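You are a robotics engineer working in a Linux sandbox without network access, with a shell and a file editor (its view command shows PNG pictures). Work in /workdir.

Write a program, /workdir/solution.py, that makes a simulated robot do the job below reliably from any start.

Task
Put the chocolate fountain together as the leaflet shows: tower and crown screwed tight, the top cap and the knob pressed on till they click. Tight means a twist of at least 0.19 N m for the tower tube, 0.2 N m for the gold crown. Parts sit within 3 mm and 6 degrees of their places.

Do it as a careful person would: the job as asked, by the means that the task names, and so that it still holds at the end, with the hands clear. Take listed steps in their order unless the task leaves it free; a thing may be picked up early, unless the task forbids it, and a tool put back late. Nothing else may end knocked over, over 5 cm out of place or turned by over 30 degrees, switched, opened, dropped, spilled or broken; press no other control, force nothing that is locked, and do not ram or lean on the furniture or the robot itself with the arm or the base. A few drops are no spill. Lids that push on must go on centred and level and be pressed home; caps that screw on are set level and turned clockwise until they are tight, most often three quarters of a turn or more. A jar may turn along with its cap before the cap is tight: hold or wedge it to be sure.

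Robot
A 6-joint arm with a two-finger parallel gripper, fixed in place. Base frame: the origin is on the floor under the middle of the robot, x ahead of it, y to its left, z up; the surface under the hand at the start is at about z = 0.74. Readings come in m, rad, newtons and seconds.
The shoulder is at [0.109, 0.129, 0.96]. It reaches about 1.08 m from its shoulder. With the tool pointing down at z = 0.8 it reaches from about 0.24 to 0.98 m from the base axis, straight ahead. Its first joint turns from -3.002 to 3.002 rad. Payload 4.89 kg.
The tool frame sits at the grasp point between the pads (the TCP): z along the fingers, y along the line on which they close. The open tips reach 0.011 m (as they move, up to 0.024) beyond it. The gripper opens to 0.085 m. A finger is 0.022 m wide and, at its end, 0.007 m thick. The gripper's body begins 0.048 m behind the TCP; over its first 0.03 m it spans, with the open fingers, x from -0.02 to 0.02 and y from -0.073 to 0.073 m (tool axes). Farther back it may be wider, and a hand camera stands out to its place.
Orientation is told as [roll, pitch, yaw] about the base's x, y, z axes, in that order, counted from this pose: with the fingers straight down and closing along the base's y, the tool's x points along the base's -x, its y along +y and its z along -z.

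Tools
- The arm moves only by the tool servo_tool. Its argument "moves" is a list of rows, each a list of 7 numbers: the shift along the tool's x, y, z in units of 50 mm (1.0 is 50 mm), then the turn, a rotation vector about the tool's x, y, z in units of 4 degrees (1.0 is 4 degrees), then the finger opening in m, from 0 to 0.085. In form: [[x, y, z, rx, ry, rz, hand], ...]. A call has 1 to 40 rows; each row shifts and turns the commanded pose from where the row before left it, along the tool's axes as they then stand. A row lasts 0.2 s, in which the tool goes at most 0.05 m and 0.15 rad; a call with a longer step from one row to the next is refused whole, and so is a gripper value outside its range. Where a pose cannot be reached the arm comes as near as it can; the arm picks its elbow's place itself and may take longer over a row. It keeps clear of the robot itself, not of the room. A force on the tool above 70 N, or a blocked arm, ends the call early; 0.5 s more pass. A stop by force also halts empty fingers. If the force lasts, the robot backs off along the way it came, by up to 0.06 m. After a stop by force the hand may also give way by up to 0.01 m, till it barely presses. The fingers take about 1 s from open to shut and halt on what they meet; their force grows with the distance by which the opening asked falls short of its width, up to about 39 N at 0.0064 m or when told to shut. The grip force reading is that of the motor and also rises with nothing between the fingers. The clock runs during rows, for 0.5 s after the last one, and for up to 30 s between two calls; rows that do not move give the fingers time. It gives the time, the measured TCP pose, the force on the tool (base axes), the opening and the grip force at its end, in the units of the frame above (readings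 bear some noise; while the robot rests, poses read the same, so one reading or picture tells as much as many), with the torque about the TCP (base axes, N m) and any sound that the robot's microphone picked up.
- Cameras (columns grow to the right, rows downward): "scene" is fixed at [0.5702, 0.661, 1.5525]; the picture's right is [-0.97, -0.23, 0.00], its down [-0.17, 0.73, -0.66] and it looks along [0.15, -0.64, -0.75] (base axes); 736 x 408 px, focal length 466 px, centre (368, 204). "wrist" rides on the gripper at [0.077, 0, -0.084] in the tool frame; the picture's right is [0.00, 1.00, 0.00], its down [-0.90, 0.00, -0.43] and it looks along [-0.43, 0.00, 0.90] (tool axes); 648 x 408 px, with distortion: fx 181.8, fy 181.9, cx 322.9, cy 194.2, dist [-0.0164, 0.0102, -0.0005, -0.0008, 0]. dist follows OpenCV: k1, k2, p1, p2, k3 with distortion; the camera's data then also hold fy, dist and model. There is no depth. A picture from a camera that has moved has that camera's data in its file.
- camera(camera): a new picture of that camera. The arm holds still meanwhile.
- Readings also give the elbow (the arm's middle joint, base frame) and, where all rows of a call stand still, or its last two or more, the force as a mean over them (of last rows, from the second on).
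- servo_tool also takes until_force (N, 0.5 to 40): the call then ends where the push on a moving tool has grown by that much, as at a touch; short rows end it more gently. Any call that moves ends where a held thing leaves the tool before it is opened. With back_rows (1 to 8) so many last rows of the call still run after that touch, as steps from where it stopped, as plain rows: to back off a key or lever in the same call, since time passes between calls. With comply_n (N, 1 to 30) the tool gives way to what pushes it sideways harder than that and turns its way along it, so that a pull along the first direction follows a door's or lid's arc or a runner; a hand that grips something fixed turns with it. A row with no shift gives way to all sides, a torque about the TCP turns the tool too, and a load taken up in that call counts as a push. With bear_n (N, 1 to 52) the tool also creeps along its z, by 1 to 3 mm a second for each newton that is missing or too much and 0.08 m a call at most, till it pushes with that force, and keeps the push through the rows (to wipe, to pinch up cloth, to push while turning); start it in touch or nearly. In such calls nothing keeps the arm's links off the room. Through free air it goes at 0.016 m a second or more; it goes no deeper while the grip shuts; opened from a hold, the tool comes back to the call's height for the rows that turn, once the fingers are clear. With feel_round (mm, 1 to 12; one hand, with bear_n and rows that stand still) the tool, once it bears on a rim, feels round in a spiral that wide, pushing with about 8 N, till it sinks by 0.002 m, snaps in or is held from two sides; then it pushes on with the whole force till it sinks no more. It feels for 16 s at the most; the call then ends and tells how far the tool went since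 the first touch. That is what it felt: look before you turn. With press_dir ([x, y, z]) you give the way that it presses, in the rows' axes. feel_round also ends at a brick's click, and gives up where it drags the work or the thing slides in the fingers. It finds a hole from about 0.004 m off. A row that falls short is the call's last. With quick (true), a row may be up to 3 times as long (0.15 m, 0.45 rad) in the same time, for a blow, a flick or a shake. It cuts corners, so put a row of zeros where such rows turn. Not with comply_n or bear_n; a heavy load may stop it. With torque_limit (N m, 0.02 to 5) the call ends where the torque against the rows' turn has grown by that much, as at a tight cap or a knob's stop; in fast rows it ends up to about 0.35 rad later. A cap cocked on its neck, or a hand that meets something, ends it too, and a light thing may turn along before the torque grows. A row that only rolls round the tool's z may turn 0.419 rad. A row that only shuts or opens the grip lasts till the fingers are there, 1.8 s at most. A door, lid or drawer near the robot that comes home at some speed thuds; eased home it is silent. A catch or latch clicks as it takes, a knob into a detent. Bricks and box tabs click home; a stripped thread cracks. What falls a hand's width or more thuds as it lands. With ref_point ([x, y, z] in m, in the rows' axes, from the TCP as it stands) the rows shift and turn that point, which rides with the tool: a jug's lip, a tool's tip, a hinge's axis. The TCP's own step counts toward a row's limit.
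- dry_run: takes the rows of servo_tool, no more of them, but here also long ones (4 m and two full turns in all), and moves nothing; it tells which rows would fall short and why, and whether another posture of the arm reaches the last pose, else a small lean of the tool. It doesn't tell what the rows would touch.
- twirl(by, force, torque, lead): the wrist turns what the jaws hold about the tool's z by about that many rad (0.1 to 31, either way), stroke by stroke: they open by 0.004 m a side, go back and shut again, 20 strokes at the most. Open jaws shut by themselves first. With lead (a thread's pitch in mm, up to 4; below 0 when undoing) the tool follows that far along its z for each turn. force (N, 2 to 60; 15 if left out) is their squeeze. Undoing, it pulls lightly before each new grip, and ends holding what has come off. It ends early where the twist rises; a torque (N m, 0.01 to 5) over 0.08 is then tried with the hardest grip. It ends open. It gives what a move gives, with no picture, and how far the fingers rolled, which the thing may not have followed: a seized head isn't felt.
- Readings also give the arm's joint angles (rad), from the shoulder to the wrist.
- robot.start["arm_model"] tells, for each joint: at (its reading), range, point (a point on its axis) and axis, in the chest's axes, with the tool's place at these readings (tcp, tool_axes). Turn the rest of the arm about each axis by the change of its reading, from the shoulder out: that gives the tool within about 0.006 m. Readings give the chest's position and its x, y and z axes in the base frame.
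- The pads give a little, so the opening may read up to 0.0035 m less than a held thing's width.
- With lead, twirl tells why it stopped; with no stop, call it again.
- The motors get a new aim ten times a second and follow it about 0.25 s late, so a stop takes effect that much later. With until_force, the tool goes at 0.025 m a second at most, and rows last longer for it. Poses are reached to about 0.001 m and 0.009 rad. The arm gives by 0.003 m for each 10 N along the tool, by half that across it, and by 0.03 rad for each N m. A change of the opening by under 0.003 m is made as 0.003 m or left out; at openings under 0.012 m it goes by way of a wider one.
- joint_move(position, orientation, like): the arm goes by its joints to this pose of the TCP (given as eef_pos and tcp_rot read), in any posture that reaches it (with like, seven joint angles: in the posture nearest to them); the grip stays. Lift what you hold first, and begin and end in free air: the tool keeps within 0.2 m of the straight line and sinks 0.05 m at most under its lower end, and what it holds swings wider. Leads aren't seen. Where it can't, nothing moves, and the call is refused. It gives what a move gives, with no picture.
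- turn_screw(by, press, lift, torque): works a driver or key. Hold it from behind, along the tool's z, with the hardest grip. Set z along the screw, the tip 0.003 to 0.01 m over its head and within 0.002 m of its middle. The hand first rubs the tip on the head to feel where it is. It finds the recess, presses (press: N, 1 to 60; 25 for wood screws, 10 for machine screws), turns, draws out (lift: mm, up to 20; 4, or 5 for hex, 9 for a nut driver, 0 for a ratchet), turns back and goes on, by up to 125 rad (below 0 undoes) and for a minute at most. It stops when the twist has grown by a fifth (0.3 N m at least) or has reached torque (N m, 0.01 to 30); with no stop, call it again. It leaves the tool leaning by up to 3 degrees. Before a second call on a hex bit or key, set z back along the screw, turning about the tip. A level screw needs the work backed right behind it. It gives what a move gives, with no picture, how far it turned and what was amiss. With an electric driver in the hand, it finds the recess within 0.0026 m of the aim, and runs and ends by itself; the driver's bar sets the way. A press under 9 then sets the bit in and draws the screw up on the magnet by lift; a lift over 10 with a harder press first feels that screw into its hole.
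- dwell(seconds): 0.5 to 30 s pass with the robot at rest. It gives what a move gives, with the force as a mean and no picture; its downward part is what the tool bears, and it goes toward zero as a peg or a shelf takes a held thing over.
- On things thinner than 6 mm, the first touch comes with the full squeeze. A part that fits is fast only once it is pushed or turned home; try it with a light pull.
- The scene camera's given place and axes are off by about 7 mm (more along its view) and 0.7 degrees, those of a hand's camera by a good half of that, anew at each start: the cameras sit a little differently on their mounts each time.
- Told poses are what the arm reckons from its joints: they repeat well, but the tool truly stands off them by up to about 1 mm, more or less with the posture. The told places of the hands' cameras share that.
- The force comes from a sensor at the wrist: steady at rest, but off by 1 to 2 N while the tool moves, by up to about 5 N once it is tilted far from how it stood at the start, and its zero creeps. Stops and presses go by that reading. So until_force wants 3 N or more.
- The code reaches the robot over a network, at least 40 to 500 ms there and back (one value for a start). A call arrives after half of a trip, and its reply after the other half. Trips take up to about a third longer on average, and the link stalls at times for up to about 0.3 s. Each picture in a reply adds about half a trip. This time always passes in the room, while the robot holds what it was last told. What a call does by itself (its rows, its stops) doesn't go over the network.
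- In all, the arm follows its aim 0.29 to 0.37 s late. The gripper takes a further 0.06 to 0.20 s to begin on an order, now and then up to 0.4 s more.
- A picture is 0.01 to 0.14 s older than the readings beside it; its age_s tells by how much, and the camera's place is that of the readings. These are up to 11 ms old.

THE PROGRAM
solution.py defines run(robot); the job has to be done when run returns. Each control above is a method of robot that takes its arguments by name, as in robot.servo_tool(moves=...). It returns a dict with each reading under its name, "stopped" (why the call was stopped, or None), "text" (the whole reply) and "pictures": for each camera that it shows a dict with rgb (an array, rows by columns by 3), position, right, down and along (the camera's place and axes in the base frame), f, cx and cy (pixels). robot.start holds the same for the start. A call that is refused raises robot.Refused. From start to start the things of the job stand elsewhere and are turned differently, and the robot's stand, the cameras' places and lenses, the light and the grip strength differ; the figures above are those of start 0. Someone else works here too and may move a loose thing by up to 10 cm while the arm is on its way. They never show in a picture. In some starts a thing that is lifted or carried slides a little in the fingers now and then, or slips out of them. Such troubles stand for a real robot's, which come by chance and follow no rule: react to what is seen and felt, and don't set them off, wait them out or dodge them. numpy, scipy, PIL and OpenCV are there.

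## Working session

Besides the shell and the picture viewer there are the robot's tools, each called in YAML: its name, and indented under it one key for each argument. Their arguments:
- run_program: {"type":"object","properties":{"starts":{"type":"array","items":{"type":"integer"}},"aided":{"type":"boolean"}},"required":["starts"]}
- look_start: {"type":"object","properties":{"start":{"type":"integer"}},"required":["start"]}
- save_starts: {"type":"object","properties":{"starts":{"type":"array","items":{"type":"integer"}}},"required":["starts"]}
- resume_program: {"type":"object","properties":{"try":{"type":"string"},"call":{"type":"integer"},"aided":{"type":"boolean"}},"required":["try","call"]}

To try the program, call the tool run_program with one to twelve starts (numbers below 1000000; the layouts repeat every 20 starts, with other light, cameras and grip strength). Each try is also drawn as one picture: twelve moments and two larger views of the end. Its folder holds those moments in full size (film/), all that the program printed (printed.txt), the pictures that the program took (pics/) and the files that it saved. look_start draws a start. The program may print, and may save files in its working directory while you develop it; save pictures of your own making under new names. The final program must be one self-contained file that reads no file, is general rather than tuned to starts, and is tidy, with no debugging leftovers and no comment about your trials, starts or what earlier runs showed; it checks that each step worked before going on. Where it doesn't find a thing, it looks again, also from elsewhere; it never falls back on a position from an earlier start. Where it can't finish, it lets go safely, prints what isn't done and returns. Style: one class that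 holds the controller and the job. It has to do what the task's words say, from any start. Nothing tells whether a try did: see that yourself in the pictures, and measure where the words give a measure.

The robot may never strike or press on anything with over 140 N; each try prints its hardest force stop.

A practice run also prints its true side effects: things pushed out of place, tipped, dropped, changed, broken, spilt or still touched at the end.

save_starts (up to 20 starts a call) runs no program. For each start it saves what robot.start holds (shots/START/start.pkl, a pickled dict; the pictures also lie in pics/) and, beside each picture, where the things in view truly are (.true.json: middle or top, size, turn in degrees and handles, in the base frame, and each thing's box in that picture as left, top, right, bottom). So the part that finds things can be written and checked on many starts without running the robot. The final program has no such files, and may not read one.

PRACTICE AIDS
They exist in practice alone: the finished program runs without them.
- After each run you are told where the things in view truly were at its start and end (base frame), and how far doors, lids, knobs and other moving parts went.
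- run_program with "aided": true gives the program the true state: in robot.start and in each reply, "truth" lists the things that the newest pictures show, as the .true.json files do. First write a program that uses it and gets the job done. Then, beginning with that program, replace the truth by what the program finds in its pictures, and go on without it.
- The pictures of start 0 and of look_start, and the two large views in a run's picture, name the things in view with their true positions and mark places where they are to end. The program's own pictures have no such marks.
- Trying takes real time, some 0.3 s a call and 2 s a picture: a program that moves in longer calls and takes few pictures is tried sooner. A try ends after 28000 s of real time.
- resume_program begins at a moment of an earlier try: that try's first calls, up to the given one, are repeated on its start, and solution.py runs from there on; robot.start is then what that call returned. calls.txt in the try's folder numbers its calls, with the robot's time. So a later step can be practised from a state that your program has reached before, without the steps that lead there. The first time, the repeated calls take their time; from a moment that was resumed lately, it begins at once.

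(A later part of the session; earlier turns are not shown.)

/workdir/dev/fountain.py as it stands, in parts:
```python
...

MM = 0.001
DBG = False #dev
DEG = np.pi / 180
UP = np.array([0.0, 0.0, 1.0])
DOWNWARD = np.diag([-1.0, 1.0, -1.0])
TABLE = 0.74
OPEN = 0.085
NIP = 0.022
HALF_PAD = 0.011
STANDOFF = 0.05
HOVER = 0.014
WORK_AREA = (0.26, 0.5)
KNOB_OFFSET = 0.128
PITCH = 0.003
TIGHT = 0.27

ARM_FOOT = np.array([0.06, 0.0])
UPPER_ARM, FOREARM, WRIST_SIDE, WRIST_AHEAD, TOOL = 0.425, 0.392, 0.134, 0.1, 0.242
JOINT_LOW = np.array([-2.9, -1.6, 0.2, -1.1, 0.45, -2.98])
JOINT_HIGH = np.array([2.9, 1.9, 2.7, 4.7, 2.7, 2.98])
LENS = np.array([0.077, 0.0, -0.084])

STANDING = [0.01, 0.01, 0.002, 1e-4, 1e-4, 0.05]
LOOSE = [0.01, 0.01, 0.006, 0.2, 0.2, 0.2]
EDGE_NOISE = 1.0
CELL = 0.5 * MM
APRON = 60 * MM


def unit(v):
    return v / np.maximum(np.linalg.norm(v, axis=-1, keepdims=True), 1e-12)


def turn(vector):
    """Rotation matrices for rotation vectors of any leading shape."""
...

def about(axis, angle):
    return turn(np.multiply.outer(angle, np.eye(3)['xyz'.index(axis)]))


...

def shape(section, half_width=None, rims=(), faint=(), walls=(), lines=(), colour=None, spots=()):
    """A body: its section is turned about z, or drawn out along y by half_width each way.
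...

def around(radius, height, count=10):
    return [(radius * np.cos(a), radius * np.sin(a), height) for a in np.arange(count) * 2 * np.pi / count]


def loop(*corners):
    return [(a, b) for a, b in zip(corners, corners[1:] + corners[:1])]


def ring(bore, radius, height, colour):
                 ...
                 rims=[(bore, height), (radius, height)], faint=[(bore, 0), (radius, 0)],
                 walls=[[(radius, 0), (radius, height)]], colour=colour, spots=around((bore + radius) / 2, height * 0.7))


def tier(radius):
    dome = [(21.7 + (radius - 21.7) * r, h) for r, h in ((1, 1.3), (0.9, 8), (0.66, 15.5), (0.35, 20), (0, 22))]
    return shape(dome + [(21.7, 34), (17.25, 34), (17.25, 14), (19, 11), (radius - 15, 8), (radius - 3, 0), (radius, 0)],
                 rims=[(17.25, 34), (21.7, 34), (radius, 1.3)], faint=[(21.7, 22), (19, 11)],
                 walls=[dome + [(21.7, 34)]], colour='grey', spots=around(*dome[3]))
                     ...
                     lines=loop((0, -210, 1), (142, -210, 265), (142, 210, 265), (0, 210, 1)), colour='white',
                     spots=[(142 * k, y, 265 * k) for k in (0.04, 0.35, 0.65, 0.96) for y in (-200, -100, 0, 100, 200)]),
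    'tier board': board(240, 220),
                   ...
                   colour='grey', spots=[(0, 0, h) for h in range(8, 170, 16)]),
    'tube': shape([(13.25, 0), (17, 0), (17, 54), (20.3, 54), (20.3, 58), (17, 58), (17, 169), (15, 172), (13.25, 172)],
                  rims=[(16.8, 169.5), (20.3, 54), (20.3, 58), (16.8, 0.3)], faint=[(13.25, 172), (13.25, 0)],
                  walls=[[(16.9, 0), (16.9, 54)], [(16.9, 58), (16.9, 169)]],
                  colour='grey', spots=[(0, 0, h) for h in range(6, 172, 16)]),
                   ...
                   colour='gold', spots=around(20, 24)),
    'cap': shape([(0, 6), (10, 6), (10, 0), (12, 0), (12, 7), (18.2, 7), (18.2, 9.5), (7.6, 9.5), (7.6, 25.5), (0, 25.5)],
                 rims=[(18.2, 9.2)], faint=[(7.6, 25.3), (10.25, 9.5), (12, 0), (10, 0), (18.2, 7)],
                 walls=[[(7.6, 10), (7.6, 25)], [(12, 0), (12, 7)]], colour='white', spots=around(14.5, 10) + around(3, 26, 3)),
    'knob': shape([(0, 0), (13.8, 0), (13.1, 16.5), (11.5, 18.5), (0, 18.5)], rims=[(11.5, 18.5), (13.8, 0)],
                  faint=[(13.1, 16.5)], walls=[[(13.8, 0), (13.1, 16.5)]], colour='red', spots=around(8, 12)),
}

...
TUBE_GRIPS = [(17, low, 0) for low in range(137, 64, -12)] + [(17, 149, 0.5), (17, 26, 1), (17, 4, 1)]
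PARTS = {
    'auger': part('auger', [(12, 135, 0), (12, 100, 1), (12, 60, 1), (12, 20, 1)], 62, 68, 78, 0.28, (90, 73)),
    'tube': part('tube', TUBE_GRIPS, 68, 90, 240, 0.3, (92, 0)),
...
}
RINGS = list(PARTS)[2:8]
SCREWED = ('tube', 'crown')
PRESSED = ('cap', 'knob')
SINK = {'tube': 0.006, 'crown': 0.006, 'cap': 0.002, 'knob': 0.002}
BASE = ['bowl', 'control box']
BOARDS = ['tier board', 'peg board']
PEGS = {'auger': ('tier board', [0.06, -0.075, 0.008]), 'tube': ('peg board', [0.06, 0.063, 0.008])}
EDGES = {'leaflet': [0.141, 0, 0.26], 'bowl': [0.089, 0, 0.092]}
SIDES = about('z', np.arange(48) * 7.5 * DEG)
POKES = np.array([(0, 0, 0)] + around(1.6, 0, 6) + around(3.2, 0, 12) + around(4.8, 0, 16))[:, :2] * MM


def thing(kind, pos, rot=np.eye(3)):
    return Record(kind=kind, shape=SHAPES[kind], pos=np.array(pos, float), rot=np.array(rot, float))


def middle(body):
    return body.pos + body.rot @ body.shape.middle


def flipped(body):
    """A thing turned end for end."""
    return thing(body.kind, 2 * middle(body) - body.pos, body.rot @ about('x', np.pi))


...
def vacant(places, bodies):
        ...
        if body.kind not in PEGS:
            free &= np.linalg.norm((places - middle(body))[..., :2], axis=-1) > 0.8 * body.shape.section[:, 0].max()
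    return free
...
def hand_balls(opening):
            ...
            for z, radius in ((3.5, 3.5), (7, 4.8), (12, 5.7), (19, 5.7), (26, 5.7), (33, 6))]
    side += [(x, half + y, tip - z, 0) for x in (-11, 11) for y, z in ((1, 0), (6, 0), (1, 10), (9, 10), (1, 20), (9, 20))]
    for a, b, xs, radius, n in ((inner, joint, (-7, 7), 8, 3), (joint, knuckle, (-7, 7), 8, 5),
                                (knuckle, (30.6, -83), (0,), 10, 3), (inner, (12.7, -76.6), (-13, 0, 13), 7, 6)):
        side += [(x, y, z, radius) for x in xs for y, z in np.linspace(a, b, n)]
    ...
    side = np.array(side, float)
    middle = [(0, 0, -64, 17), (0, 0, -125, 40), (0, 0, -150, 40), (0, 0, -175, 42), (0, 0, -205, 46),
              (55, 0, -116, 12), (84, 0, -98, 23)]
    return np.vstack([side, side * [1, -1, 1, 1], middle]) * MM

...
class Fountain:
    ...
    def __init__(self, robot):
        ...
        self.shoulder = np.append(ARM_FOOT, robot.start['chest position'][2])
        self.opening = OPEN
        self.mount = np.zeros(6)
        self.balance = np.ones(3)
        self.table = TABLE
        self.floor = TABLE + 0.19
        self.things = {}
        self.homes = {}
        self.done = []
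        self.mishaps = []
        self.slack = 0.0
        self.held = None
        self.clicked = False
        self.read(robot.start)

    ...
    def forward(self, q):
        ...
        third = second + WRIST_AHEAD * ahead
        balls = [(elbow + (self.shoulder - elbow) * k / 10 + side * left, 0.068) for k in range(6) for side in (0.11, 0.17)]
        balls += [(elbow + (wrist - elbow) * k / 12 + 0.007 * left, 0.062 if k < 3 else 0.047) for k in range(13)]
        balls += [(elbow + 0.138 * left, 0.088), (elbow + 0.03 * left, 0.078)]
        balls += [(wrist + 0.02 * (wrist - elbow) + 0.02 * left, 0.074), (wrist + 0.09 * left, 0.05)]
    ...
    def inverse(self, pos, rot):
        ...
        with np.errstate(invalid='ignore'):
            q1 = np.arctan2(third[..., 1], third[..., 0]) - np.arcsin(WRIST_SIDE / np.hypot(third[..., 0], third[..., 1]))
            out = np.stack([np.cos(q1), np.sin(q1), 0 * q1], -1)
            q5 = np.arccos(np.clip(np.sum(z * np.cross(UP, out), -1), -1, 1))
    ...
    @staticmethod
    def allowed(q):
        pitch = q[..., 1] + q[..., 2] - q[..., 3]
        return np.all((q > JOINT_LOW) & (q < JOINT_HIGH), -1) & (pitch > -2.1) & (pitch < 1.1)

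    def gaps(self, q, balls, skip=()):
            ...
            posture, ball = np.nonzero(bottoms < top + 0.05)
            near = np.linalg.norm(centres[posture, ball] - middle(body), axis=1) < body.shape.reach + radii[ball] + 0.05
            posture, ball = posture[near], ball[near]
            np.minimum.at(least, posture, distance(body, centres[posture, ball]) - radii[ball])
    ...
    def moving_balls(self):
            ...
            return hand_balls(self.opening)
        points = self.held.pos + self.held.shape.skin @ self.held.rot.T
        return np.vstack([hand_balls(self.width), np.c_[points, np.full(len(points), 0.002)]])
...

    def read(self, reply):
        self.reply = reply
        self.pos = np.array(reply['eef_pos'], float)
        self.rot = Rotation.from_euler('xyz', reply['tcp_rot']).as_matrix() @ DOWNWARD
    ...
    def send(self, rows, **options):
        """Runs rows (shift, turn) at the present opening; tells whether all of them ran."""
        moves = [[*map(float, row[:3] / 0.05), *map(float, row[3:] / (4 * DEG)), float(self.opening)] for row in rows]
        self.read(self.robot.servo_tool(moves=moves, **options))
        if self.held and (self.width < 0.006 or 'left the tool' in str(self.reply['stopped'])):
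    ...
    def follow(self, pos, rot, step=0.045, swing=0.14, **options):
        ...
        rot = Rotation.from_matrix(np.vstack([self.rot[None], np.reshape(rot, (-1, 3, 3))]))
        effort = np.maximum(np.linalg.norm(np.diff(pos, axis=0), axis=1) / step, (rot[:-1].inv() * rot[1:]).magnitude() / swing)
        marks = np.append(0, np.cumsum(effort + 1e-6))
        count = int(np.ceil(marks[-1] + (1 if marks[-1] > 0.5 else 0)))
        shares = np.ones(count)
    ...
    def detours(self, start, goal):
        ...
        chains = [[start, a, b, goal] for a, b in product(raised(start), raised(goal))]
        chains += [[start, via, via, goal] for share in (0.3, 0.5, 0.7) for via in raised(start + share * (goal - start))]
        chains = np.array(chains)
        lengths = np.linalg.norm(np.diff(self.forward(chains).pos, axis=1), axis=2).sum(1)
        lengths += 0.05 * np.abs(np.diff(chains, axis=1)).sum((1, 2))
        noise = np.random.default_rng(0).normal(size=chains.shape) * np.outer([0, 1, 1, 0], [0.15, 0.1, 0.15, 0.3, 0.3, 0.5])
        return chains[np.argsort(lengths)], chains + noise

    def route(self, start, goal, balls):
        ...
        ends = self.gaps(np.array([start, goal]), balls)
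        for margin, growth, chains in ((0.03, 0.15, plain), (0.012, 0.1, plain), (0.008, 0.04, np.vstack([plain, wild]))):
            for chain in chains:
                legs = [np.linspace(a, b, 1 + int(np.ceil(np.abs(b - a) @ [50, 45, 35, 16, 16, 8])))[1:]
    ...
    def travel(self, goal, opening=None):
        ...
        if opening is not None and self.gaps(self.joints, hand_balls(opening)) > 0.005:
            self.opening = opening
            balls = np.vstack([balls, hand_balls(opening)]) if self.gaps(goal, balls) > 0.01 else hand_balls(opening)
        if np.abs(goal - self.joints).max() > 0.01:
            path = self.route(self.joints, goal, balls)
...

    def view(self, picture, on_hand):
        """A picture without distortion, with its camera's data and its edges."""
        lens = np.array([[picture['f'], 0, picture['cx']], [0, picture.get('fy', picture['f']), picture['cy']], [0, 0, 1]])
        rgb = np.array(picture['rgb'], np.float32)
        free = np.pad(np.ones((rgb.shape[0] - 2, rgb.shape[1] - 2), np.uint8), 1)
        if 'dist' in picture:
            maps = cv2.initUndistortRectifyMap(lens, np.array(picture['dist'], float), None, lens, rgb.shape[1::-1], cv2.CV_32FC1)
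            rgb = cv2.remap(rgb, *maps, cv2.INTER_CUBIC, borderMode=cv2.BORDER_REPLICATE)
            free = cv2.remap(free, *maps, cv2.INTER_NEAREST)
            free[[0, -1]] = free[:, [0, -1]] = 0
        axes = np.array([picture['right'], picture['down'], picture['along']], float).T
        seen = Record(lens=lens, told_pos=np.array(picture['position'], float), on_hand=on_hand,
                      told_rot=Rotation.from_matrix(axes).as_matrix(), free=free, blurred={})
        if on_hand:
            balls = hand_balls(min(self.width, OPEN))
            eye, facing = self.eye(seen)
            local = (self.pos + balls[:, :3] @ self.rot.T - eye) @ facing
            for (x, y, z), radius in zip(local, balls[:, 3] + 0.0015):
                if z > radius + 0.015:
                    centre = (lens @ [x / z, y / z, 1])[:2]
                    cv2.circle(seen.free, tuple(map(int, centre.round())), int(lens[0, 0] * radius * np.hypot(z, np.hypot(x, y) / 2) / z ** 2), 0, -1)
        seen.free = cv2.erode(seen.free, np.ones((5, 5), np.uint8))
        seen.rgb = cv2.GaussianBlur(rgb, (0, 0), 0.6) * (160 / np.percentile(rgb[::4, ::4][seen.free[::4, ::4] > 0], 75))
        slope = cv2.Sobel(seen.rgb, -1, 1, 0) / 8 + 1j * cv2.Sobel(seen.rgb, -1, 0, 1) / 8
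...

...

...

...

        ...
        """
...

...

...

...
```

View /tmp/v/a.png

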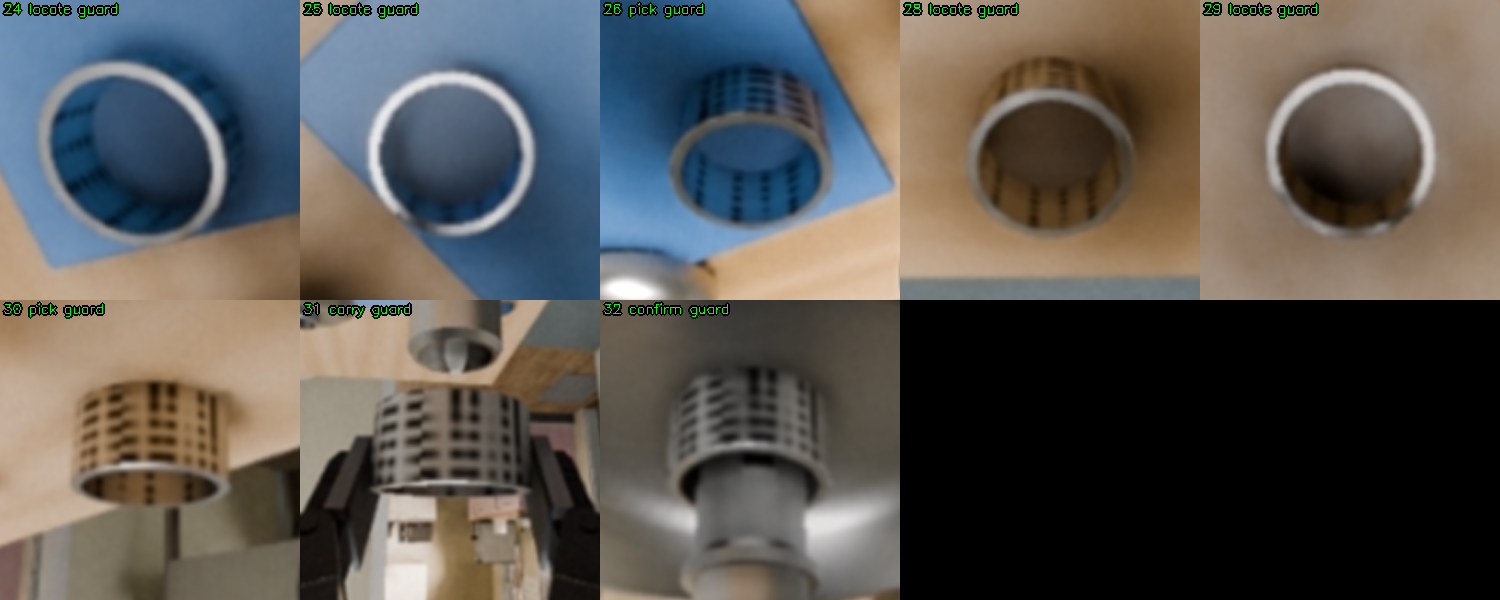

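```bash
cd /workdir && PYTHONPATH=dev python3 - <<'E'
from ed import Ed
with Ed() as e:
    e.rep("DBG = False #dev\n","")
    e.between("MM = 0.001\n","def unit(v)",'''MM = 0.001
DEG = np.pi / 180
UP = np.array([0.0, 0.0, 1.0])
DOWNWARD = np.diag([-1.0, 1.0, -1.0])

# The job
TABLE = 0.74
WORK_AREA = (0.26, 0.5)     # half sizes of the rectangle round the base that is searched first
KNOB_OFFSET = 0.128         # from the tower's axis to the knob's
PITCH = 0.003               # of both threads
TIGHT = 0.27                # N m, safely above what is asked for either thread
STANDOFF = 0.05             # length of the straight way in and out at a grasp
HOVER = 0.014               # gap under a part that waits over its place

# The robot
OPEN = 0.085
NIP = 0.022                 # opening with which the fingers go round a thin edge
HALF_PAD = 0.011
LENS = np.array([0.077, 0.0, -0.084])
ARM_FOOT = np.array([0.06, 0.0])
UPPER_ARM, FOREARM, WRIST_SIDE, WRIST_AHEAD, TOOL = 0.425, 0.392, 0.134, 0.1, 0.242
JOINT_LOW = np.array([-2.9, -1.6, 0.2, -1.1, 0.45, -2.98])
JOINT_HIGH = np.array([2.9, 1.9, 2.7, 4.7, 2.7, 2.98])

# How far a fit may shift and turn a thing, along and about x, y and z
STANDING = [0.01, 0.01, 0.002, 1e-4, 1e-4, 0.05]
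LOOSE = [0.01, 0.01, 0.006, 0.2, 0.2, 0.2]

# Cell size and margin of the tables of distances
CELL = 0.5 * MM
APRON = 60 * MM


''')
    e.rep(" / EDGE_NOISE ** 2)",")")
    e.rep('''def about(axis, angle):
''','''def about(axis, angle):
    """Rotation matrices for turns about the x, y or z axis."""
''')
    e.between("def shape(section","def around(",'''def distance_table(outlines):
    """For a drawing of polygons: its lowest corner, the signed distance in each cell and the top of each column."""
    low = np.min(outlines, (0, 1)) - APRON
    size = np.ceil((np.max(outlines, (0, 1)) + APRON - low) / CELL).astype(int)
    solid = np.zeros(size[::-1], np.uint8)
    for outline in outlines:
        cv2.fillPoly(solid, [np.round((outline - low) / CELL).astype(np.int32)], 1)
    inside = cv2.distanceTransform(solid, cv2.DIST_L2, 5)
    outside = cv2.distanceTransform(1 - solid, cv2.DIST_L2, 5)
    tops = np.where(solid.any(0), low[1] + (len(solid) - 1 - solid[::-1].argmax(0)) * CELL, -1)
    return low, (outside - np.maximum(inside - 1, 0)) * CELL, tops


def wire_model(rims, faint, walls, lines):
    """Points and tangents along edges, how many of the first are plain to see, and strips along walls."""
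    points, tangents, strips = [np.zeros((0, 3))], [np.zeros((0, 3))], [np.zeros((0, 4))]
    for radius, height in (*rims, *faint):
        a = np.linspace(0, 2 * np.pi, int(14 + radius * 0.9), endpoint=False)
        points.append(np.c_[radius * np.cos(a), radius * np.sin(a), height + 0 * a] * MM)
        tangents.append(np.c_[-np.sin(a), np.cos(a), 0 * a])
    for a, b in np.array(lines, float).reshape(-1, 2, 3):
        n = int(np.clip(np.linalg.norm(b - a) / 5, 3, 24))
        points.append((a + np.outer(np.arange(n) + 0.5, b - a) / n) * MM)
        tangents.append(np.tile(unit(b - a), (n, 1)))
    for chain in walls:
        for a, b in zip(np.array(chain[:-1], float), np.array(chain[1:], float)):
            n = int(np.ceil(np.linalg.norm(b - a) / 5))
            strips.append(np.c_[(a + np.outer(np.arange(n) + 0.5, b - a) / n) * MM, np.tile(unit(b - a), (n, 1))])
    plain = sum(map(len, points[:len(points) - len(faint)]))
    return np.vstack(points), np.vstack(tangents), plain, np.vstack(strips)


def shape(section, half_width=0, rims=(), faint=(), walls=(), lines=(), colour=None, spots=()):
    """A body: its section is turned about z, or drawn out along y by half_width each way.

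    rims and faint are circles (radius, height), walls are chains of (radius, height) that give
    silhouettes, lines are straight edges, and spots are points that have the body's colour.
    """
    section, half_width = np.array(section, float) * MM, half_width * MM
    outlines = [section] if half_width else [section, section * [-1, 1]]
    chain = np.vstack([np.linspace(a, b, 1 + int(np.linalg.norm(b - a) / 0.02), endpoint=False)
                       for a, b in zip(section, np.roll(section, -1, 0))])
    skin = np.insert(chain, 1, 0, axis=1)
    if half_width:
        skin = skin + np.linspace(-half_width, half_width, 8)[:, None, None] * [0, 1, 0]
    else:
        skin = skin[skin[:, 0] >= section[:, 0].max() / 3] @ about('z', np.arange(12) * np.pi / 6)
    centre = (np.min(outlines, (0, 1)) + np.max(outlines, (0, 1))) / 2
    form = Record(half_width=half_width, radius=section[:, 0].max(), height=section[:, 1].max(),
                  middle=np.array([centre[0], 0, centre[1]]), skin=skin.reshape(-1, 3),
                  reach=np.hypot(np.linalg.norm(section - centre, axis=1).max(), half_width),
                  colour=colour, spots=np.reshape(spots, (-1, 3)) * MM)
    form.low, form.distances, form.tops = distance_table(outlines)
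    form.points, form.tangents, form.plain, form.strips = wire_model(rims, faint, walls, lines)
    return form


''')
    e.rep("body.shape.section[:, 0].max()","body.shape.radius")
    e.rep("form.section[:, 0].max()","form.radius")
    e.rep('''def around(radius, height, count=10):
''','''def around(radius, height, count=10):
    """Points on a level circle."""
''')
    e.rep('''def loop(*corners):
''','''def loop(*corners):
    """The sides of a polygon."""
''')
    e.rep("""                 walls=[[(radius, 0), (radius, height)]], colour=colour, spots=around((bore + radius) / 2, height * 0.7))
""","""                 walls=[[(radius, 0), (radius, height)]],
                 colour=colour, spots=around((bore + radius) / 2, height * 0.7))
""")
    e.rep("""    return shape(dome + [(21.7, 34), (17.25, 34), (17.25, 14), (19, 11), (radius - 15, 8), (radius - 3, 0), (radius, 0)],
""","""    underside = [(17.25, 14), (19, 11), (radius - 15, 8), (radius - 3, 0), (radius, 0)]
    return shape(dome + [(21.7, 34), (17.25, 34)] + underside,
""")
    e.rep("""    'tube': shape([(13.25, 0), (17, 0), (17, 54), (20.3, 54), (20.3, 58), (17, 58), (17, 169), (15, 172), (13.25, 172)],
""","""    'tube': shape([(13.25, 0), (17, 0), (17, 54), (20.3, 54), (20.3, 58), (17, 58), (17, 169), (15, 172),
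                   (13.25, 172)],
""")
    e.between("    'cap': shape(","    'knob': shape(","""    'cap': shape([(0, 6), (10, 6), (10, 0), (12, 0), (12, 7), (18.2, 7), (18.2, 9.5), (7.6, 9.5), (7.6, 25.5),
                  (0, 25.5)],
                 rims=[(18.2, 9.2)], faint=[(7.6, 25.3), (10.25, 9.5), (12, 0), (10, 0), (18.2, 7)],
                 walls=[[(7.6, 10), (7.6, 25)], [(12, 0), (12, 7)]],
                 colour='white', spots=around(14.5, 10) + around(3, 26, 3)),
""")
    e.rep("spots=[(142 * k, y, 265 * k) for k in (0.04, 0.35, 0.65, 0.96) for y in (-200, -100, 0, 100, 200)]),","spots=[(142 * k, y, 265 * k) for k in (0.04, 0.35, 0.65, 0.96) for y in range(-200, 201, 100)]),")
    e.between("RINGS = list(PARTS)","def thing(","""RINGS = list(PARTS)[2:8]
SCREWED = ('tube', 'crown')
PRESSED = ('cap', 'knob')
BASE = ['bowl', 'control box']
BOARDS = ['tier board', 'peg board']
# How much lower than its seat a part ends once it is screwed or pressed home
SINK = {'tube': 0.006, 'crown': 0.006, 'cap': 0.002, 'knob': 0.002}
# The board that has a long part's peg, and the peg's place on it
PEGS = {'auger': ('tier board', [0.06, -0.075, 0.008]), 'tube': ('peg board', [0.06, 0.063, 0.008])}
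# Where the things that can be slid aside are pinched
EDGES = {'leaflet': [0.141, 0, 0.26], 'bowl': [0.089, 0, 0.092]}
SIDES = about('z', np.arange(48) * 7.5 * DEG)
POKES = np.array([(0, 0, 0)] + around(1.6, 0, 6) + around(3.2, 0, 12) + around(4.8, 0, 16))[:, :2] * MM


""")
    e.rep("PARTS = {\n","# In the leaflet's order\nPARTS = {\n")
    e.rep('''def thing(kind, pos, rot=np.eye(3)):
''','''def thing(kind, pos, rot=np.eye(3)):
    """A body of some shape with its foot at pos."""
''')
    e.rep('''def middle(body):
    return body.pos + body.rot @ body.shape.middle
''','''def middle(body):
    return body.pos + body.rot @ body.shape.middle


def surface(body):
    """Points all over a thing."""
    return body.pos + body.shape.skin @ body.rot.T
''')
    e.rep("body.pos + body.shape.skin @ body.rot.T for body in","surface(body) for body in")
    e.rep("                points = body.pos + body.shape.skin @ body.rot.T\n","                points = surface(body)\n")
    e.rep("        points = body.pos + body.shape.skin @ body.rot.T\n","        points = surface(body)\n")
    e.rep("* STANDOFF, body.pos + body.shape.skin @ body.rot.T","* STANDOFF, surface(body)")
    e.rep("points = self.held.pos + self.held.shape.skin @ self.held.rot.T","points = surface(self.held)")
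    e.rep("""    side += [(x, half + y, tip - z, 0) for x in (-11, 11) for y, z in ((1, 0), (6, 0), (1, 10), (9, 10), (1, 20), (9, 20))]
""","""    side += [(x, half + y, tip - z, 0) for x in (-11, 11)
             for y, z in ((1, 0), (6, 0), (1, 10), (9, 10), (1, 20), (9, 20))]
""")
    e.rep("""    middle = [(0, 0, -64, 17),""","""    centre = [(0, 0, -64, 17),""")
    e.rep("side * [1, -1, 1, 1], middle])","side * [1, -1, 1, 1], centre])")
    e.between("        self.opening = OPEN\n        self.mount","        self.read(robot.start)","""        self.opening = OPEN
        self.mount = np.zeros(6)        # how far the hand camera is off its told place and axes
        self.balance = np.ones(3)       # gains that take out its colour cast
        self.table = TABLE
        self.floor = TABLE + 0.19       # the robot keeps above this until it knows what stands on the table
        self.things = {}
        self.homes = {}                 # where the base and the leaflet stood at first
        self.done = []
        self.mishaps = []               # TCP poses at which the present part could not be taken
        self.slack = 0.0                # margin that is given up where nothing else works
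        self.held = None                # the held part, in the tool frame
        self.clicked = False
""")
    e.rep("""        balls = [(elbow + (self.shoulder - elbow) * k / 10 + side * left, 0.068) for k in range(6) for side in (0.11, 0.17)]
""","""        balls = [(elbow + (self.shoulder - elbow) * k / 10 + side * left, 0.068)
                 for k in range(6) for side in (0.11, 0.17)]
""")
    e.rep("""            q1 = np.arctan2(third[..., 1], third[..., 0]) - np.arcsin(WRIST_SIDE / np.hypot(third[..., 0], third[..., 1]))
""","""            span = np.hypot(third[..., 0], third[..., 1])
            q1 = np.arctan2(third[..., 1], third[..., 0]) - np.arcsin(WRIST_SIDE / span)
""")
    e.rep('''    def allowed(q):
''','''    def allowed(q):
        """Whether postures are well inside the joints' ranges and keep the hand off the forearm."""
''')
    e.rep("""            near = np.linalg.norm(centres[posture, ball] - middle(body), axis=1) < body.shape.reach + radii[ball] + 0.05
""","""            spans = np.linalg.norm(centres[posture, ball] - middle(body), axis=1)
            near = spans < body.shape.reach + radii[ball] + 0.05
""")
    e.rep('''    def read(self, reply):
''','''    def read(self, reply):
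        """Takes the readings from a reply."""
''')
    e.rep("""        moves = [[*map(float, row[:3] / 0.05), *map(float, row[3:] / (4 * DEG)), float(self.opening)] for row in rows]
""","""        moves = np.c_[rows[:, :3] / 0.05, rows[:, 3:] / (4 * DEG), np.full(len(rows), self.opening)].tolist()
""")
    e.rep("""        effort = np.maximum(np.linalg.norm(np.diff(pos, axis=0), axis=1) / step, (rot[:-1].inv() * rot[1:]).magnitude() / swing)
        marks = np.append(0, np.cumsum(effort + 1e-6))
""","""        shifts, turns = np.linalg.norm(np.diff(pos, axis=0), axis=1), (rot[:-1].inv() * rot[1:]).magnitude()
        marks = np.append(0, np.cumsum(np.maximum(shifts / step, turns / swing) + 1e-6))
""")
    e.rep("""        noise = np.random.default_rng(0).normal(size=chains.shape) * np.outer([0, 1, 1, 0], [0.15, 0.1, 0.15, 0.3, 0.3, 0.5])
        return chains[np.argsort(lengths)], chains + noise
""","""        spread = np.outer([0, 1, 1, 0], [0.15, 0.1, 0.15, 0.3, 0.3, 0.5])
        return chains[np.argsort(lengths)], chains + spread * np.random.default_rng(0).normal(size=chains.shape)
""")
    e.rep("""        chains += [[start, via, via, goal] for share in (0.3, 0.5, 0.7) for via in raised(start + share * (goal - start))]
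""","""        chains += [[start, via, via, goal] for share in (0.3, 0.5, 0.7)
                   for via in raised(start + share * (goal - start))]
""")
    e.rep("""        for margin, growth, chains in ((0.03, 0.15, plain), (0.012, 0.1, plain), (0.008, 0.04, np.vstack([plain, wild]))):
""","""        for margin, growth, chains in ((0.03, 0.15, plain), (0.012, 0.1, plain), (0.008, 0.04, [*plain, *wild])):
""")
    e.rep("""            self.opening = opening
            balls = np.vstack([balls, hand_balls(opening)]) if self.gaps(goal, balls) > 0.01 else hand_balls(opening)
""","""            self.opening = opening
            balls = np.vstack([balls, hand_balls(opening)]) if self.gaps(goal, balls) > 0.01 else hand_balls(opening)
""")
    e.between("    def view(self, picture, on_hand):","    def eye(self",'''    def view(self, picture, on_hand):
        """A picture without distortion, with its camera's data, its usable pixels and its edges."""
        fx, fy = picture['f'], picture.get('fy', picture['f'])
        lens = np.array([[fx, 0, picture['cx']], [0, fy, picture['cy']], [0, 0, 1]])
        rgb = np.array(picture['rgb'], np.float32)
        free = np.pad(np.ones((rgb.shape[0] - 2, rgb.shape[1] - 2), np.uint8), 1)
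        if 'dist' in picture:
            distortion = np.array(picture['dist'], float)
            maps = cv2.initUndistortRectifyMap(lens, distortion, None, lens, rgb.shape[1::-1], cv2.CV_32FC1)
            rgb = cv2.remap(rgb, *maps, cv2.INTER_CUBIC, borderMode=cv2.BORDER_REPLICATE)
            free = cv2.remap(free, *maps, cv2.INTER_NEAREST)
            free[[0, -1]] = free[:, [0, -1]] = 0
        axes = np.array([picture['right'], picture['down'], picture['along']], float).T
        seen = Record(lens=lens, told_pos=np.array(picture['position'], float), on_hand=on_hand,
                      told_rot=Rotation.from_matrix(axes).as_matrix(), free=free, blurred={})
        if on_hand:
            self.blank_hand(seen)
        seen.free = cv2.erode(seen.free, np.ones((5, 5), np.uint8))
        seen.rgb = cv2.GaussianBlur(rgb, (0, 0), 0.6) * (160 / np.percentile(rgb[::4, ::4][seen.free[::4, ::4] > 0], 75))
        slope = cv2.Sobel(seen.rgb, -1, 1, 0) / 8 + 1j * cv2.Sobel(seen.rgb, -1, 0, 1) / 8
        doubled = (slope ** 2).sum(2)
        seen.edges = (doubled / (np.abs(doubled) + 40) * seen.free).astype(np.complex64)
        return seen

    def blank_hand(self, seen):
        """Marks the pixels that show the hand itself as unusable."""
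        balls, (eye, facing) = hand_balls(min(self.width, OPEN)), self.eye(seen)
        local = (self.pos + balls[:, :3] @ self.rot.T - eye) @ facing
        for (x, y, z), radius in zip(local, balls[:, 3] + 0.0015):
            if z > radius + 0.015:
                centre = (seen.lens @ [x / z, y / z, 1])[:2]
                size = seen.lens[0, 0] * radius * np.hypot(z, np.hypot(x, y) / 2) / z ** 2
                cv2.circle(seen.free, tuple(map(int, centre.round())), int(size), 0, -1)

    def look(self, camera='wrist'):
        """A new view."""
        reply = self.robot.camera(camera=camera)
        if 'eef_pos' in reply:
            self.read(reply)
        return self.view(reply['pictures'][camera], camera == 'wrist')

''')
    e.rep("""        seen.rgb = cv2.GaussianBlur(rgb, (0, 0), 0.6) * (160 / np.percentile(rgb[::4, ::4][seen.free[::4, ::4] > 0], 75))
""","""        gain = 160 / np.percentile(rgb[::4, ::4][seen.free[::4, ::4] > 0], 75)
        seen.rgb = cv2.GaussianBlur(rgb, (0, 0), 0.6) * gain
""")
    e.rep("""        rows, columns = image.shape[:2]
        return image[np.clip(pixels.imag + 0.5, 0, rows - 1).astype(int), np.clip(pixels.real + 0.5, 0, columns - 1).astype(int)]
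""",'''        """An image's values at pixels."""
        rows = np.clip(pixels.imag + 0.5, 0, image.shape[0] - 1).astype(int)
        return image[rows, np.clip(pixels.real + 0.5, 0, image.shape[1] - 1).astype(int)]
''')
    e.rep("""        red, green, blue = np.moveaxis(self.pick(seen.rgb, pixels) * (self.balance if seen.on_hand else 1) + 8, -1, 0)
        light, warmth, yellow = (red + green + blue) / 3 - 8, (red - blue) / (red + blue), (green - blue) / (green + blue)
""","""        rgb = self.pick(seen.rgb, pixels) * (self.balance if seen.on_hand else 1)
        red, green, blue = np.moveaxis(rgb + 8, -1, 0)
        light, warmth, yellow = rgb.mean(-1), (red - blue) / (red + blue), (green - blue) / (green + blue)
""")
    e.rep("""            return np.concatenate([self.sweep(kind, views, pos[i:i + 4000], rot[i:i + 4000], blur) for i in range(0, len(pos), 4000)])
""","""            batches = [slice(i, i + 4000) for i in range(0, len(pos), 4000)]
            return np.concatenate([self.sweep(kind, views, pos[batch], rot[batch], blur) for batch in batches])
""")
    e.rep("""            agreed, visible = self.agreement(seen, np.hstack([points, walls]), np.hstack([tangents, axis + 0 * walls]), blur)
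""","""            edges = np.hstack([points, walls]), np.hstack([tangents, np.broadcast_to(axis, walls.shape)])
            agreed, visible = self.agreement(seen, *edges, blur)
""")
    e.rep("""        misses = offsets[best + 1] + 0.25 * np.clip((before - after) / np.minimum(before - 2 * peak + after, -1e-6), -1, 1)
""","""        bend = np.minimum(before - 2 * peak + after, -1e-6)
        misses = offsets[best + 1] + 0.25 * np.clip((before - after) / bend, -1, 1)
""")
    e.rep("""        stiffness = np.diag(1 / np.square(np.append(np.tile(spread, len(bodies)), [0.005] * 3 + [0.01] * 3 if calibrate else [])))
""","""        spreads = np.append(np.tile(spread, len(bodies)), [0.005] * 3 + [0.01] * 3 if calibrate else [])
        stiffness = np.diag(1 / np.square(spreads))
""")
    e.rep("""        fits = []
        for _ in range(tries):
            best = scores.argmax()
            fits.append(self.fit(thing(kind, pos[best], about('z', yaw[best])), views, spread, (2 * blur + 2, 2 * blur + 2, blur + 2, 3, 2, 1.5)))
""","""        fits, reaches = [], (2 * blur + 2, 2 * blur + 2, blur + 2, 3, 2, 1.5)
        for _ in range(tries):
            best = scores.argmax()
            fits.append(self.fit(thing(kind, pos[best], about('z', yaw[best])), views, spread, reaches))
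""")
    e.rep('''    def spot_bowl(self, seen):
''','''    def spot_bowl(self, seen):
        """The bowl's best fit anywhere within reach."""
''')
    e.rep('''    def spot_board(self, kind, side, views):
''','''    def spot_board(self, kind, side, views):
        """A board's best fit on one side of the base."""
''')
    e.rep("np.arctan2(box.rot[1, 0], box.rot[0, 0]) + np.arange(-42","heading(box.rot) + np.arange(-42")
    e.rep('''    def spot_leaflet(self, views):
''','''    def spot_leaflet(self, views):
        """The leaflet's best fit on any side of the bowl."""
''')
    e.rep("""        places, yaws = self.grid(leaflet.pos, (0.056, 0.056), 0.008), heading(leaflet.rot) + np.arange(-8, 9, 2) * DEG
        return self.best_upright('leaflet', views, places[:, None], yaws, 2, [0.03, 0.03, 0.002, 0.005, 0.005, 0.1], 2)
""","""        places = self.grid(leaflet.pos, (0.056, 0.056), 0.008)[:, None]
        yaws = heading(leaflet.rot) + np.arange(-8, 9, 2) * DEG
        return self.best_upright('leaflet', views, places, yaws, 2, [0.03, 0.03, 0.002, 0.005, 0.005, 0.1], 2)
""")
    e.between("    def spot_box(self, views):","    def circle_bowl(",'''    def spot_box(self, views):
        """The control box's best fit on any side of the bowl."""
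        bowl, yaws = self.things['bowl'], np.arange(0, 360, 2) * DEG
        spread = [0.003, 0.003, 1e-4, 1e-4, 1e-4, 0.05]
        return self.best_upright('control box', self.without(views, [bowl]), bowl.pos, yaws, 1, spread)

    def viewpoints(self, target, span, earlier, liked, slant):
        """Postures in which the hand camera sees a point, the best first, and the lines from the point to it."""
        leans = about('y', np.array([0, 15, 30, 45, 60, -20]) * DEG)
        rot = about('z', np.arange(0, 360, 15) * DEG)[:, None] @ DOWNWARD @ leans
        rot = np.vstack([rot.reshape(-1, 3, 3), self.rot[None]] + ([] if liked is None else [liked[None]]))
        rays = np.array([(-np.tan(e * DEG), np.tan(s * DEG), 1) for e in (12, 24) for s in (0, -22, 22)])
        rays = np.vstack([unit(rays) * size for size in (1, 1.2, 1.5)])
        rot, rays = np.repeat(rot, len(rays), 0), np.tile(rays, (len(rot), 1))
        back = -np.einsum('nij,nj->ni', rot, rays) * span
        q = self.inverse(target + back - rot @ LENS, rot)
        cost = np.square(np.maximum(np.abs(angle_between(back, UP) - slant) - (0.1 if slant else 0.3), 0) / 0.35)
        cost += 4 * (np.linalg.norm(rays, axis=1) - 1) + 0.5 * np.abs(rays[:, 1])
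        cost += np.abs(q - self.joints) @ [0.5, 0.5, 0.5, 0.5, 0.5, 0.4]
        if liked is not None:
            cost += 6 * Rotation.from_matrix(liked.T @ rot).magnitude()
        for seen in earlier:
            cost += np.square(np.maximum(0.7 - angle_between(back, self.eye(seen)[0] - target), 0) / 0.25)
        order = np.flatnonzero(self.allowed(q))
        order = order[np.argsort(cost[order])]
        return q[order], back[order]

    def peer(self, target, span, earlier=(), liked=None, skip=(), slant=0.0):
        """Takes the hand camera to about span from a point and returns its view, or None.

        It looks at about that slant from the vertical if it can, and from another side than the
        earlier views did. liked is the tool's preferred turn. The things in skip may be in the line of sight.
        """
        q, back = self.viewpoints(target, span, earlier, liked, slant)
        balls, failures = self.moving_balls() if self.held else hand_balls(OPEN), 0
        for batch in np.array_split(np.arange(len(q)), len(q) // 60 + 1):
            if failures > 8 or not len(batch):
                break
            sight = target + back[batch, None] * np.linspace(0.15, 1, 30)[:, None]
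            clear = self.gaps(q[batch], balls) > 0.015
            for name, body in self.things.items():
                if name not in skip:
                    clear &= distance(body, sight).min(1) > 0.006
            for k in batch[clear][:3]:
                if self.travel(q[k], None if self.held else OPEN):
                    return self.look()
                failures += 1
        return None

''')
    e.rep("""        views = [self.peer(bowl.pos + 0.098 * UP, 0.23, skip=self.done,
                           liked=facing @ about('z', yaw * DEG) @ DOWNWARD @ about('y', lean * DEG)) for yaw, lean in turns]
""","""        rots = [facing @ about('z', yaw * DEG) @ DOWNWARD @ about('y', lean * DEG) for yaw, lean in turns]
        views = [self.peer(bowl.pos + RIM * UP, 0.23, liked=rot, skip=self.done) for rot in rots]
""")
    e.rep("0.098 * ","RIM * ",0)
    e.rep("(TABLE + 0.098)","(TABLE + RIM)")
    e.rep("KNOB_OFFSET = 0.128 ","RIM = 0.098                 # height of the bowl\nKNOB_OFFSET = 0.128 ")
    e.rep("""        places = box.pos + np.vstack([about('z', yaws) @ [radius - KNOB_OFFSET, 0, 0.032] for radius in (-0.001, 0, 0.001)])
""","""        places = box.pos + np.vstack([about('z', yaws) @ [off - KNOB_OFFSET, 0, 0.032] for off in (-MM, 0, MM)])
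""")
    e.rep("""        equations, values = [np.diag([0, 0, 0.5, 0.2, 0.2, 0.2, 0.1, 0.1, 0.1])], [np.eye(9)[2] * 0.5 * (TABLE + RIM)]
""","""        equations = [np.diag([0, 0, 0.5, 0.2, 0.2, 0.2, 0.1, 0.1, 0.1])]
        values = [np.eye(9)[2] * 0.5 * (TABLE + RIM)]
""")
    e.rep("""                equations.append(np.c_[np.eye(3), -seen.told_rot, np.cross(centre - seen.told_pos, seen.told_rot.T).T])
""","""                levers = np.cross(centre - seen.told_pos, seen.told_rot.T).T
                equations.append(np.c_[np.eye(3), -seen.told_rot, levers])
""")
    e.between("        spots = ([(-0.18, 0.4)","        return [seen for seen in views if seen]\n\n    # ---","""        if wide:
            spots = [(-0.18, 0.4), (0.1, 0.45), (0.16, 0.05), (0.16, -0.1), (0.1, -0.45), (-0.18, -0.4),
                     (-0.2, -0.12), (0, 0), (-0.2, 0.12)]
        else:
            spots = [(-0.06, 0.16), (-0.06, 0.33), (0.1, 0.33), (0.1, 0.16),
                     (0.1, -0.15), (0.1, -0.32), (-0.06, -0.32), (-0.06, -0.15)]
        low = self.things.keys() - {'leaflet'}
        views = [self.peer(box.pos + box.rot @ [x, y, 0.02], 0.3, skip=low) for x, y in spots]
""")
    e.rep("""            height = np.maximum(height, body.pos[2] + np.where(np.abs(local[..., 1]) <= (form.half_width or 1), top, -1))
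""","""            over = np.abs(local[..., 1]) <= (form.half_width or 1)
            height = np.maximum(height, body.pos[2] + np.where(over, top, -1))
""")
    e.rep("""        centres = places[:, None] * [1, 1, 0] + (lifts.max(2) + np.percentile(lifts, 90, axis=2))[..., None] / 2 * UP
""","""        levels = (lifts.max(2) + np.percentile(lifts, 90, axis=2)) / 2
        centres = places[:, None] * [1, 1, 0] + levels[..., None] * UP
""")
    e.rep("""        body.merit = self.likeness(body, views) * (1 - 0.25 * ramp(self.afloat(body), 0.0015, 0.006)) * (1 - 0.15 * tipped)
""","""        floats = ramp(self.afloat(body), 0.0015, 0.006)
        body.merit = self.likeness(body, views) * (1 - 0.25 * floats) * (1 - 0.15 * tipped)
""")
    e.rep("""        shifts = np.array(list(product((-3, 0, 3), (-3, 0, 3), range(-12, 13, 3) if long else range(-6, 7, 3)))) * MM
""","""        shifts = MM * np.array(list(product((-3, 0, 3), (-3, 0, 3), range(-12, 13, 3) if long else range(-6, 7, 3))))
""")
    e.rep('''        """A loose part's best pose in close views; one that lies is tried both ways round, one that leans also upright."""
        fits = [self.refine(body, views) for body in (guess, flipped(guess))[:2 if abs(guess.rot[2, 2]) < 0.4 else 1]]
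''','''        """A loose part's best pose in close views. Lying, it is tried both ways round; leaning, also upright."""
        guesses = [guess, flipped(guess)] if abs(guess.rot[2, 2]) < 0.4 else [guess]
        fits = [self.refine(body, views) for body in guesses]
''')
    e.rep("""        batches = [self.resting(kind, some, turns) for some in np.array_split(places, len(places) * len(turns) // 4000 + 1)]
        pos, rot = map(np.concatenate, zip(*batches))
""","""        batches = np.array_split(places, len(places) * len(turns) // 4000 + 1)
        pos, rot = map(np.concatenate, zip(*(self.resting(kind, batch, turns) for batch in batches)))
""")
    e.rep("""            scores[(np.linalg.norm(centres - centres[best], axis=1) < 0.015) & (rot[:, :, 2] @ rot[best, :, 2] > 0.7 + 0.2 * long)] = -1
""","""            parallel = rot[:, :, 2] @ rot[best, :, 2] > 0.7 + 0.2 * long
            scores[parallel & (np.linalg.norm(centres - centres[best], axis=1) < 0.015)] = -1
""")
    e.rep("""            places = self.grid(centre, half, (0.008 if kind == 'tube' else 0.004) if lying else 0.003, self.things['control box'].rot)
""","""            pitch, share = (0.003, 0.15) if not lying else (0.008, 0.3) if kind == 'tube' else (0.004, 0.06)
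            places = self.grid(centre, half, pitch, self.things['control box'].rot)
""")
    e.rep("""None if colour == 'grey' else colour, 0.3 if kind == 'tube' else 0.06 if lying else 0.15)""","""None if colour == 'grey' else colour, 0.3 if kind == 'tube' else share)""")
    e.rep("""            pitch, share = (0.003, 0.15) if not lying else (0.008, 0.3) if kind == 'tube' else (0.004, 0.06)
""","""            pitch = 0.003 if not lying else 0.008 if kind == 'tube' else 0.004
            share = 0.3 if kind == 'tube' else 0.06 if lying else 0.15
""")
    e.rep("0.3 if kind == 'tube' else share)","share)")
    e.rep("""        views, self.things[name] = [], guess
        for _ in range(2):
            seen = self.peer(middle(guess), 0.16 + guess.shape.reach / 2, views, skip=[name, name + ' peg'] + self.done)
            views += [seen] if seen else []
        fits = [guess] + self.search(name, views, middle(guess), (0.018, 0.018), PARTS[name].tilts, self.others(name))[:1]
        body = max((self.polish(body, views) for body in fits), key=lambda body: body.merit)
""","""        views, skip, self.things[name] = [], [name, name + ' peg'] + self.done, guess
        for _ in range(2):
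            views += filter(None, [self.peer(middle(guess), 0.16 + guess.shape.reach / 2, views, skip=skip)])
        nearby = self.search(name, views, middle(guess), (0.018, 0.018), PARTS[name].tilts, self.others(name))
        body = max((self.polish(body, views) for body in [guess] + nearby[:1]), key=lambda body: body.merit)
""")
    e.rep("""                if fresh and guess.merit > 0.4 * PARTS[name].sure and len(tried) < 2 * stage + 2 and fits[-1].trust < 1:
""","""                likely = guess.merit > 0.4 * PARTS[name].sure
                if fresh and likely and len(tried) < 2 * stage + 2 and fits[-1].trust < 1:
""")
    e.rep("""                pos = np.array([shift * (corner - 0.006), 0, low + corner]) - rot[:, 2] * (finger_tip(2 * radius) - HALF_PAD)
                if (cost < 1 or awkward) and (distance(body, pos + balls[:, :3] @ rot.T) - balls[:, 3]).min() > -0.001:
""","""                pad = np.array([shift * (corner - 0.006), 0, low + corner])
                pos = pad - rot[:, 2] * (finger_tip(2 * radius) - HALF_PAD)
                if (cost < 1 or awkward) and (distance(body, pos + balls[:, :3] @ rot.T) - balls[:, 3]).min() > -MM:
""")
    e.rep("""        excess = [(0.7 - q[..., 2]) / 0.4, (np.abs(q[..., 5]) - 2.6) / 0.3, (np.abs(q[..., 4] - np.pi / 2) - 0.7) / 0.3,
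                  1.7 * (1 - gaps / wanted)]
""","""        excess = [(0.7 - q[..., 2]) / 0.4, (np.abs(q[..., 5]) - 2.6) / 0.3,
                  (np.abs(q[..., 4] - np.pi / 2) - 0.7) / 0.3, 1.7 * (1 - gaps / wanted)]
""")
    e.rep("""                least[left] = np.minimum(least[left], self.room(pos[left] + share * lift, rot[left], hand_balls(width), skip) + 0.002)
""","""                gaps = self.room(pos[left] + share * lift, rot[left], hand_balls(width), skip)
                least[left] = np.minimum(least[left], gaps + 0.002)
""")
    e.rep("""                    found.append(Record(hold=hold, side=side, posture=posture, opening=openings[cost.argmin()], lift=lift,
                                        cost=cost.min() + hold.cost))
""","""                    found.append(Record(hold=hold, side=side, posture=posture, opening=openings[cost.argmin()],
                                        lift=lift, cost=cost.min() + hold.cost))
""")
    e.rep("""        cost = self.strain(q, np.minimum(gaps[0], retreat), 0.012) + np.square(falls / 0.055) + (name == 'tube') * falls / 0.008
""","""        cost = self.strain(q, np.minimum(gaps[0], retreat), 0.012)
        cost += np.square(falls / 0.055) + (name == 'tube') * falls / 0.008
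""")
    e.rep("""        tilts = [(0, 0)] + ([] if 'tier' in name else [(-50, 1), (50, 1)] if name == 'cap' else [(-90, 4), (90, 4)])
""","""        tilts = [(0, 0)] + ([] if 'tier' in name else [(-50, 1), (50, 1)] if name == 'cap' else [(-90, 4), (90, 4)])
""")
    e.rep("""        return Record(**dict(vars(pick), cost=pick.cost + costs[best], above=postures[best], fall=falls[best], parks=bool(rests)))
""","""        return Record(**dict(vars(pick), cost=pick.cost + costs[best], above=postures[best], fall=falls[best],
                             parks=bool(rests)))
""")
    e.rep('''        """The ways to handle a part that ask least: at once, by way of the table, after making room, or with less margin."""
        for self.slack in (0, 0.004, 0.008):
            found = self.options(name, False, False) or self.options(name, True, False) or self.options(name, True, True)
            if not found and not self.slack and self.make_room(name):
                found = self.options(name, True, False) or self.options(name, True, True)
''','''        """The easiest ways to handle a part: at once, by way of the table, after making room, or with less margin."""
        for slack in (0, 0.004, 0.008):
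            self.slack = slack
            found = self.options(name) or self.options(name, awkward=True) or self.options(name, True, parks=True)
            if not found and not slack and self.make_room(name):
                found = self.options(name, awkward=True) or self.options(name, True, parks=True)
''')
    e.rep("def options(self, name, awkward, parks):","def options(self, name, awkward=False, parks=False):")
    e.rep("self.options(name, False, False)","self.options(name)")
    e.rep("""        return all(distance(body, swept).min() > min(0.01, distance(body, points).min() - 0.002) for body in bodies)
""","""        return all(distance(body, swept).min() > min(0.01, distance(body, points).min() - 0.002) for body in bodies)
""")
    e.rep("""        body = self.fit(known, known.views + [seen], [0.003, 0.003, 0.003, 0.05, 0.05, 1e-4], (2, 1.5, 1.2, 1.2))
""","""        body = self.fit(known, known.views + [seen], [0.003, 0.003, 0.003, 0.05, 0.05, 1e-4], (2, 1.5, 1.2, 1.2))
""")
    e.between("        known = self.in_hand()\n        long = known.kind in PEGS","        self.note('kept","""        known, reaches = self.in_hand(), (2.5, 2, 1.5, 1.2)
        long = known.kind in PEGS
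        kept = self.fit(known, [seen], [0.001, 0.0003, 0.001, 0.01 if long else 0.004, 0.04, 0.004], reaches, self.rot)
        angles = np.arange(-24, 25, 1.5 if long else 4) * DEG
        slips = np.array(list(product(np.arange(-9, 10, 1.5) * MM, np.arange(-4, 17, 2) * MM, angles)))
        pinch, twist = self.pos + 0.01 * self.rot[:, 2], turn(slips[:, 2:] * self.rot[:, 1])
        pos, rot = pinch + twist @ (known.pos - pinch) + slips[:, :2] @ self.rot[:, ::2].T, twist @ known.rot
        chances = np.exp(-np.square(slips / [0.02, 0.02, 30 * DEG]).sum(1))
        best = (self.sweep(known.kind, [seen], pos, rot, 0.7) * chances).argmax()
        spread = [0.003, 0.0003, 0.003, 0.01, 0.1, 0.004]
        slid = self.fit(thing(known.kind, pos[best], rot[best]), [seen], spread, reaches, self.rot)
""")
    e.rep("""            pos, rot = self.resting(body.kind, middle(body)[None], (body.rot if name in PEGS else upright(body.rot))[None])
""","""            landing = body.rot if name in PEGS else upright(body.rot)
            pos, rot = self.resting(body.kind, middle(body)[None], landing[None])
""")
    e.rep("""            for force in (7, 12):
                through = self.move(np.append(goal[:2] + poke, goal[2] - (0 if fall else 0.005)), rot, step=0.02, until_force=force)
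""","""            beyond = np.append(goal[:2] + poke, goal[2] - (0 if fall else 0.005))
            for force in (7, 12):
                through = self.move(beyond, rot, step=0.02, until_force=force)
""")
    e.rep("""                body = self.things[name]
                self.things[name] = thing(body.kind, np.append(self.seat(name)[:2], body.pos[2] - plan.fall), upright(body.rot))
""","""                body = self.things[name]
                body.pos, body.rot = np.append(self.seat(name)[:2], body.pos[2] - plan.fall), upright(body.rot)
""")
    e.rep("""                rows = np.tile([0, 0, PITCH * 0.14 / (2 * np.pi), 0, 0, 0.14], (min(int((2.8 - self.joints[5]) / 0.14), 14), 1))
""","""                count = min(int((2.8 - self.joints[5]) / 0.14), 14)
                rows = np.tile([0, 0, PITCH * 0.14 / (2 * np.pi), 0, 0, 0.14], (count, 1))
""")
    e.rep("""        scores = np.array([self.score(thing(kind, goal + rise * UP, self.things[name].rot), [seen]) for rise in rises])
""","""        scores = np.array([self.score(thing(kind, goal + rise * UP, self.things[name].rot), [seen]) for rise in rises])
""")
    e.rep("""                on = self.threaded(name) and name not in PRESSED and self.things[name].pos[2] < self.seat(name)[2] + 0.003
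""","""                low = self.things[name].pos[2] < self.seat(name)[2] + 0.003
                on = low and self.threaded(name) and name not in PRESSED
""")
E
awk 'length>120 && !/self.note/ {print FILENAME":"FNR": "$0}' dev/fountain.py; python3 -m pyflakes dev/fountain.py 2>&1 | head; cat /tmp/mix11.txt
```

```text
python3.13: No module named pyflakes
11,0 tube(0.69) 75/16/29 c9.0 n2 | guard(0.93) -15/26/0 c1.7 n21 PARK | TOW leaflet [0.05 0.12 0.  ] | TOW leaflet [-0.05 -0.24  0.  ] | TOW bowl [-0.08  0.02  0.  ] | [32s] | back bowl True | back leaflet True (41)
11,1 guard(0.88) 60/26/15 c6.7 n5 | small tier(1.07) NONE | TOW leaflet [ 0.01 -0.12  0.  ] | TOW bowl [-0.08  0.02  0.  ] | [30s] | back bowl True | back leaflet True (44)
```

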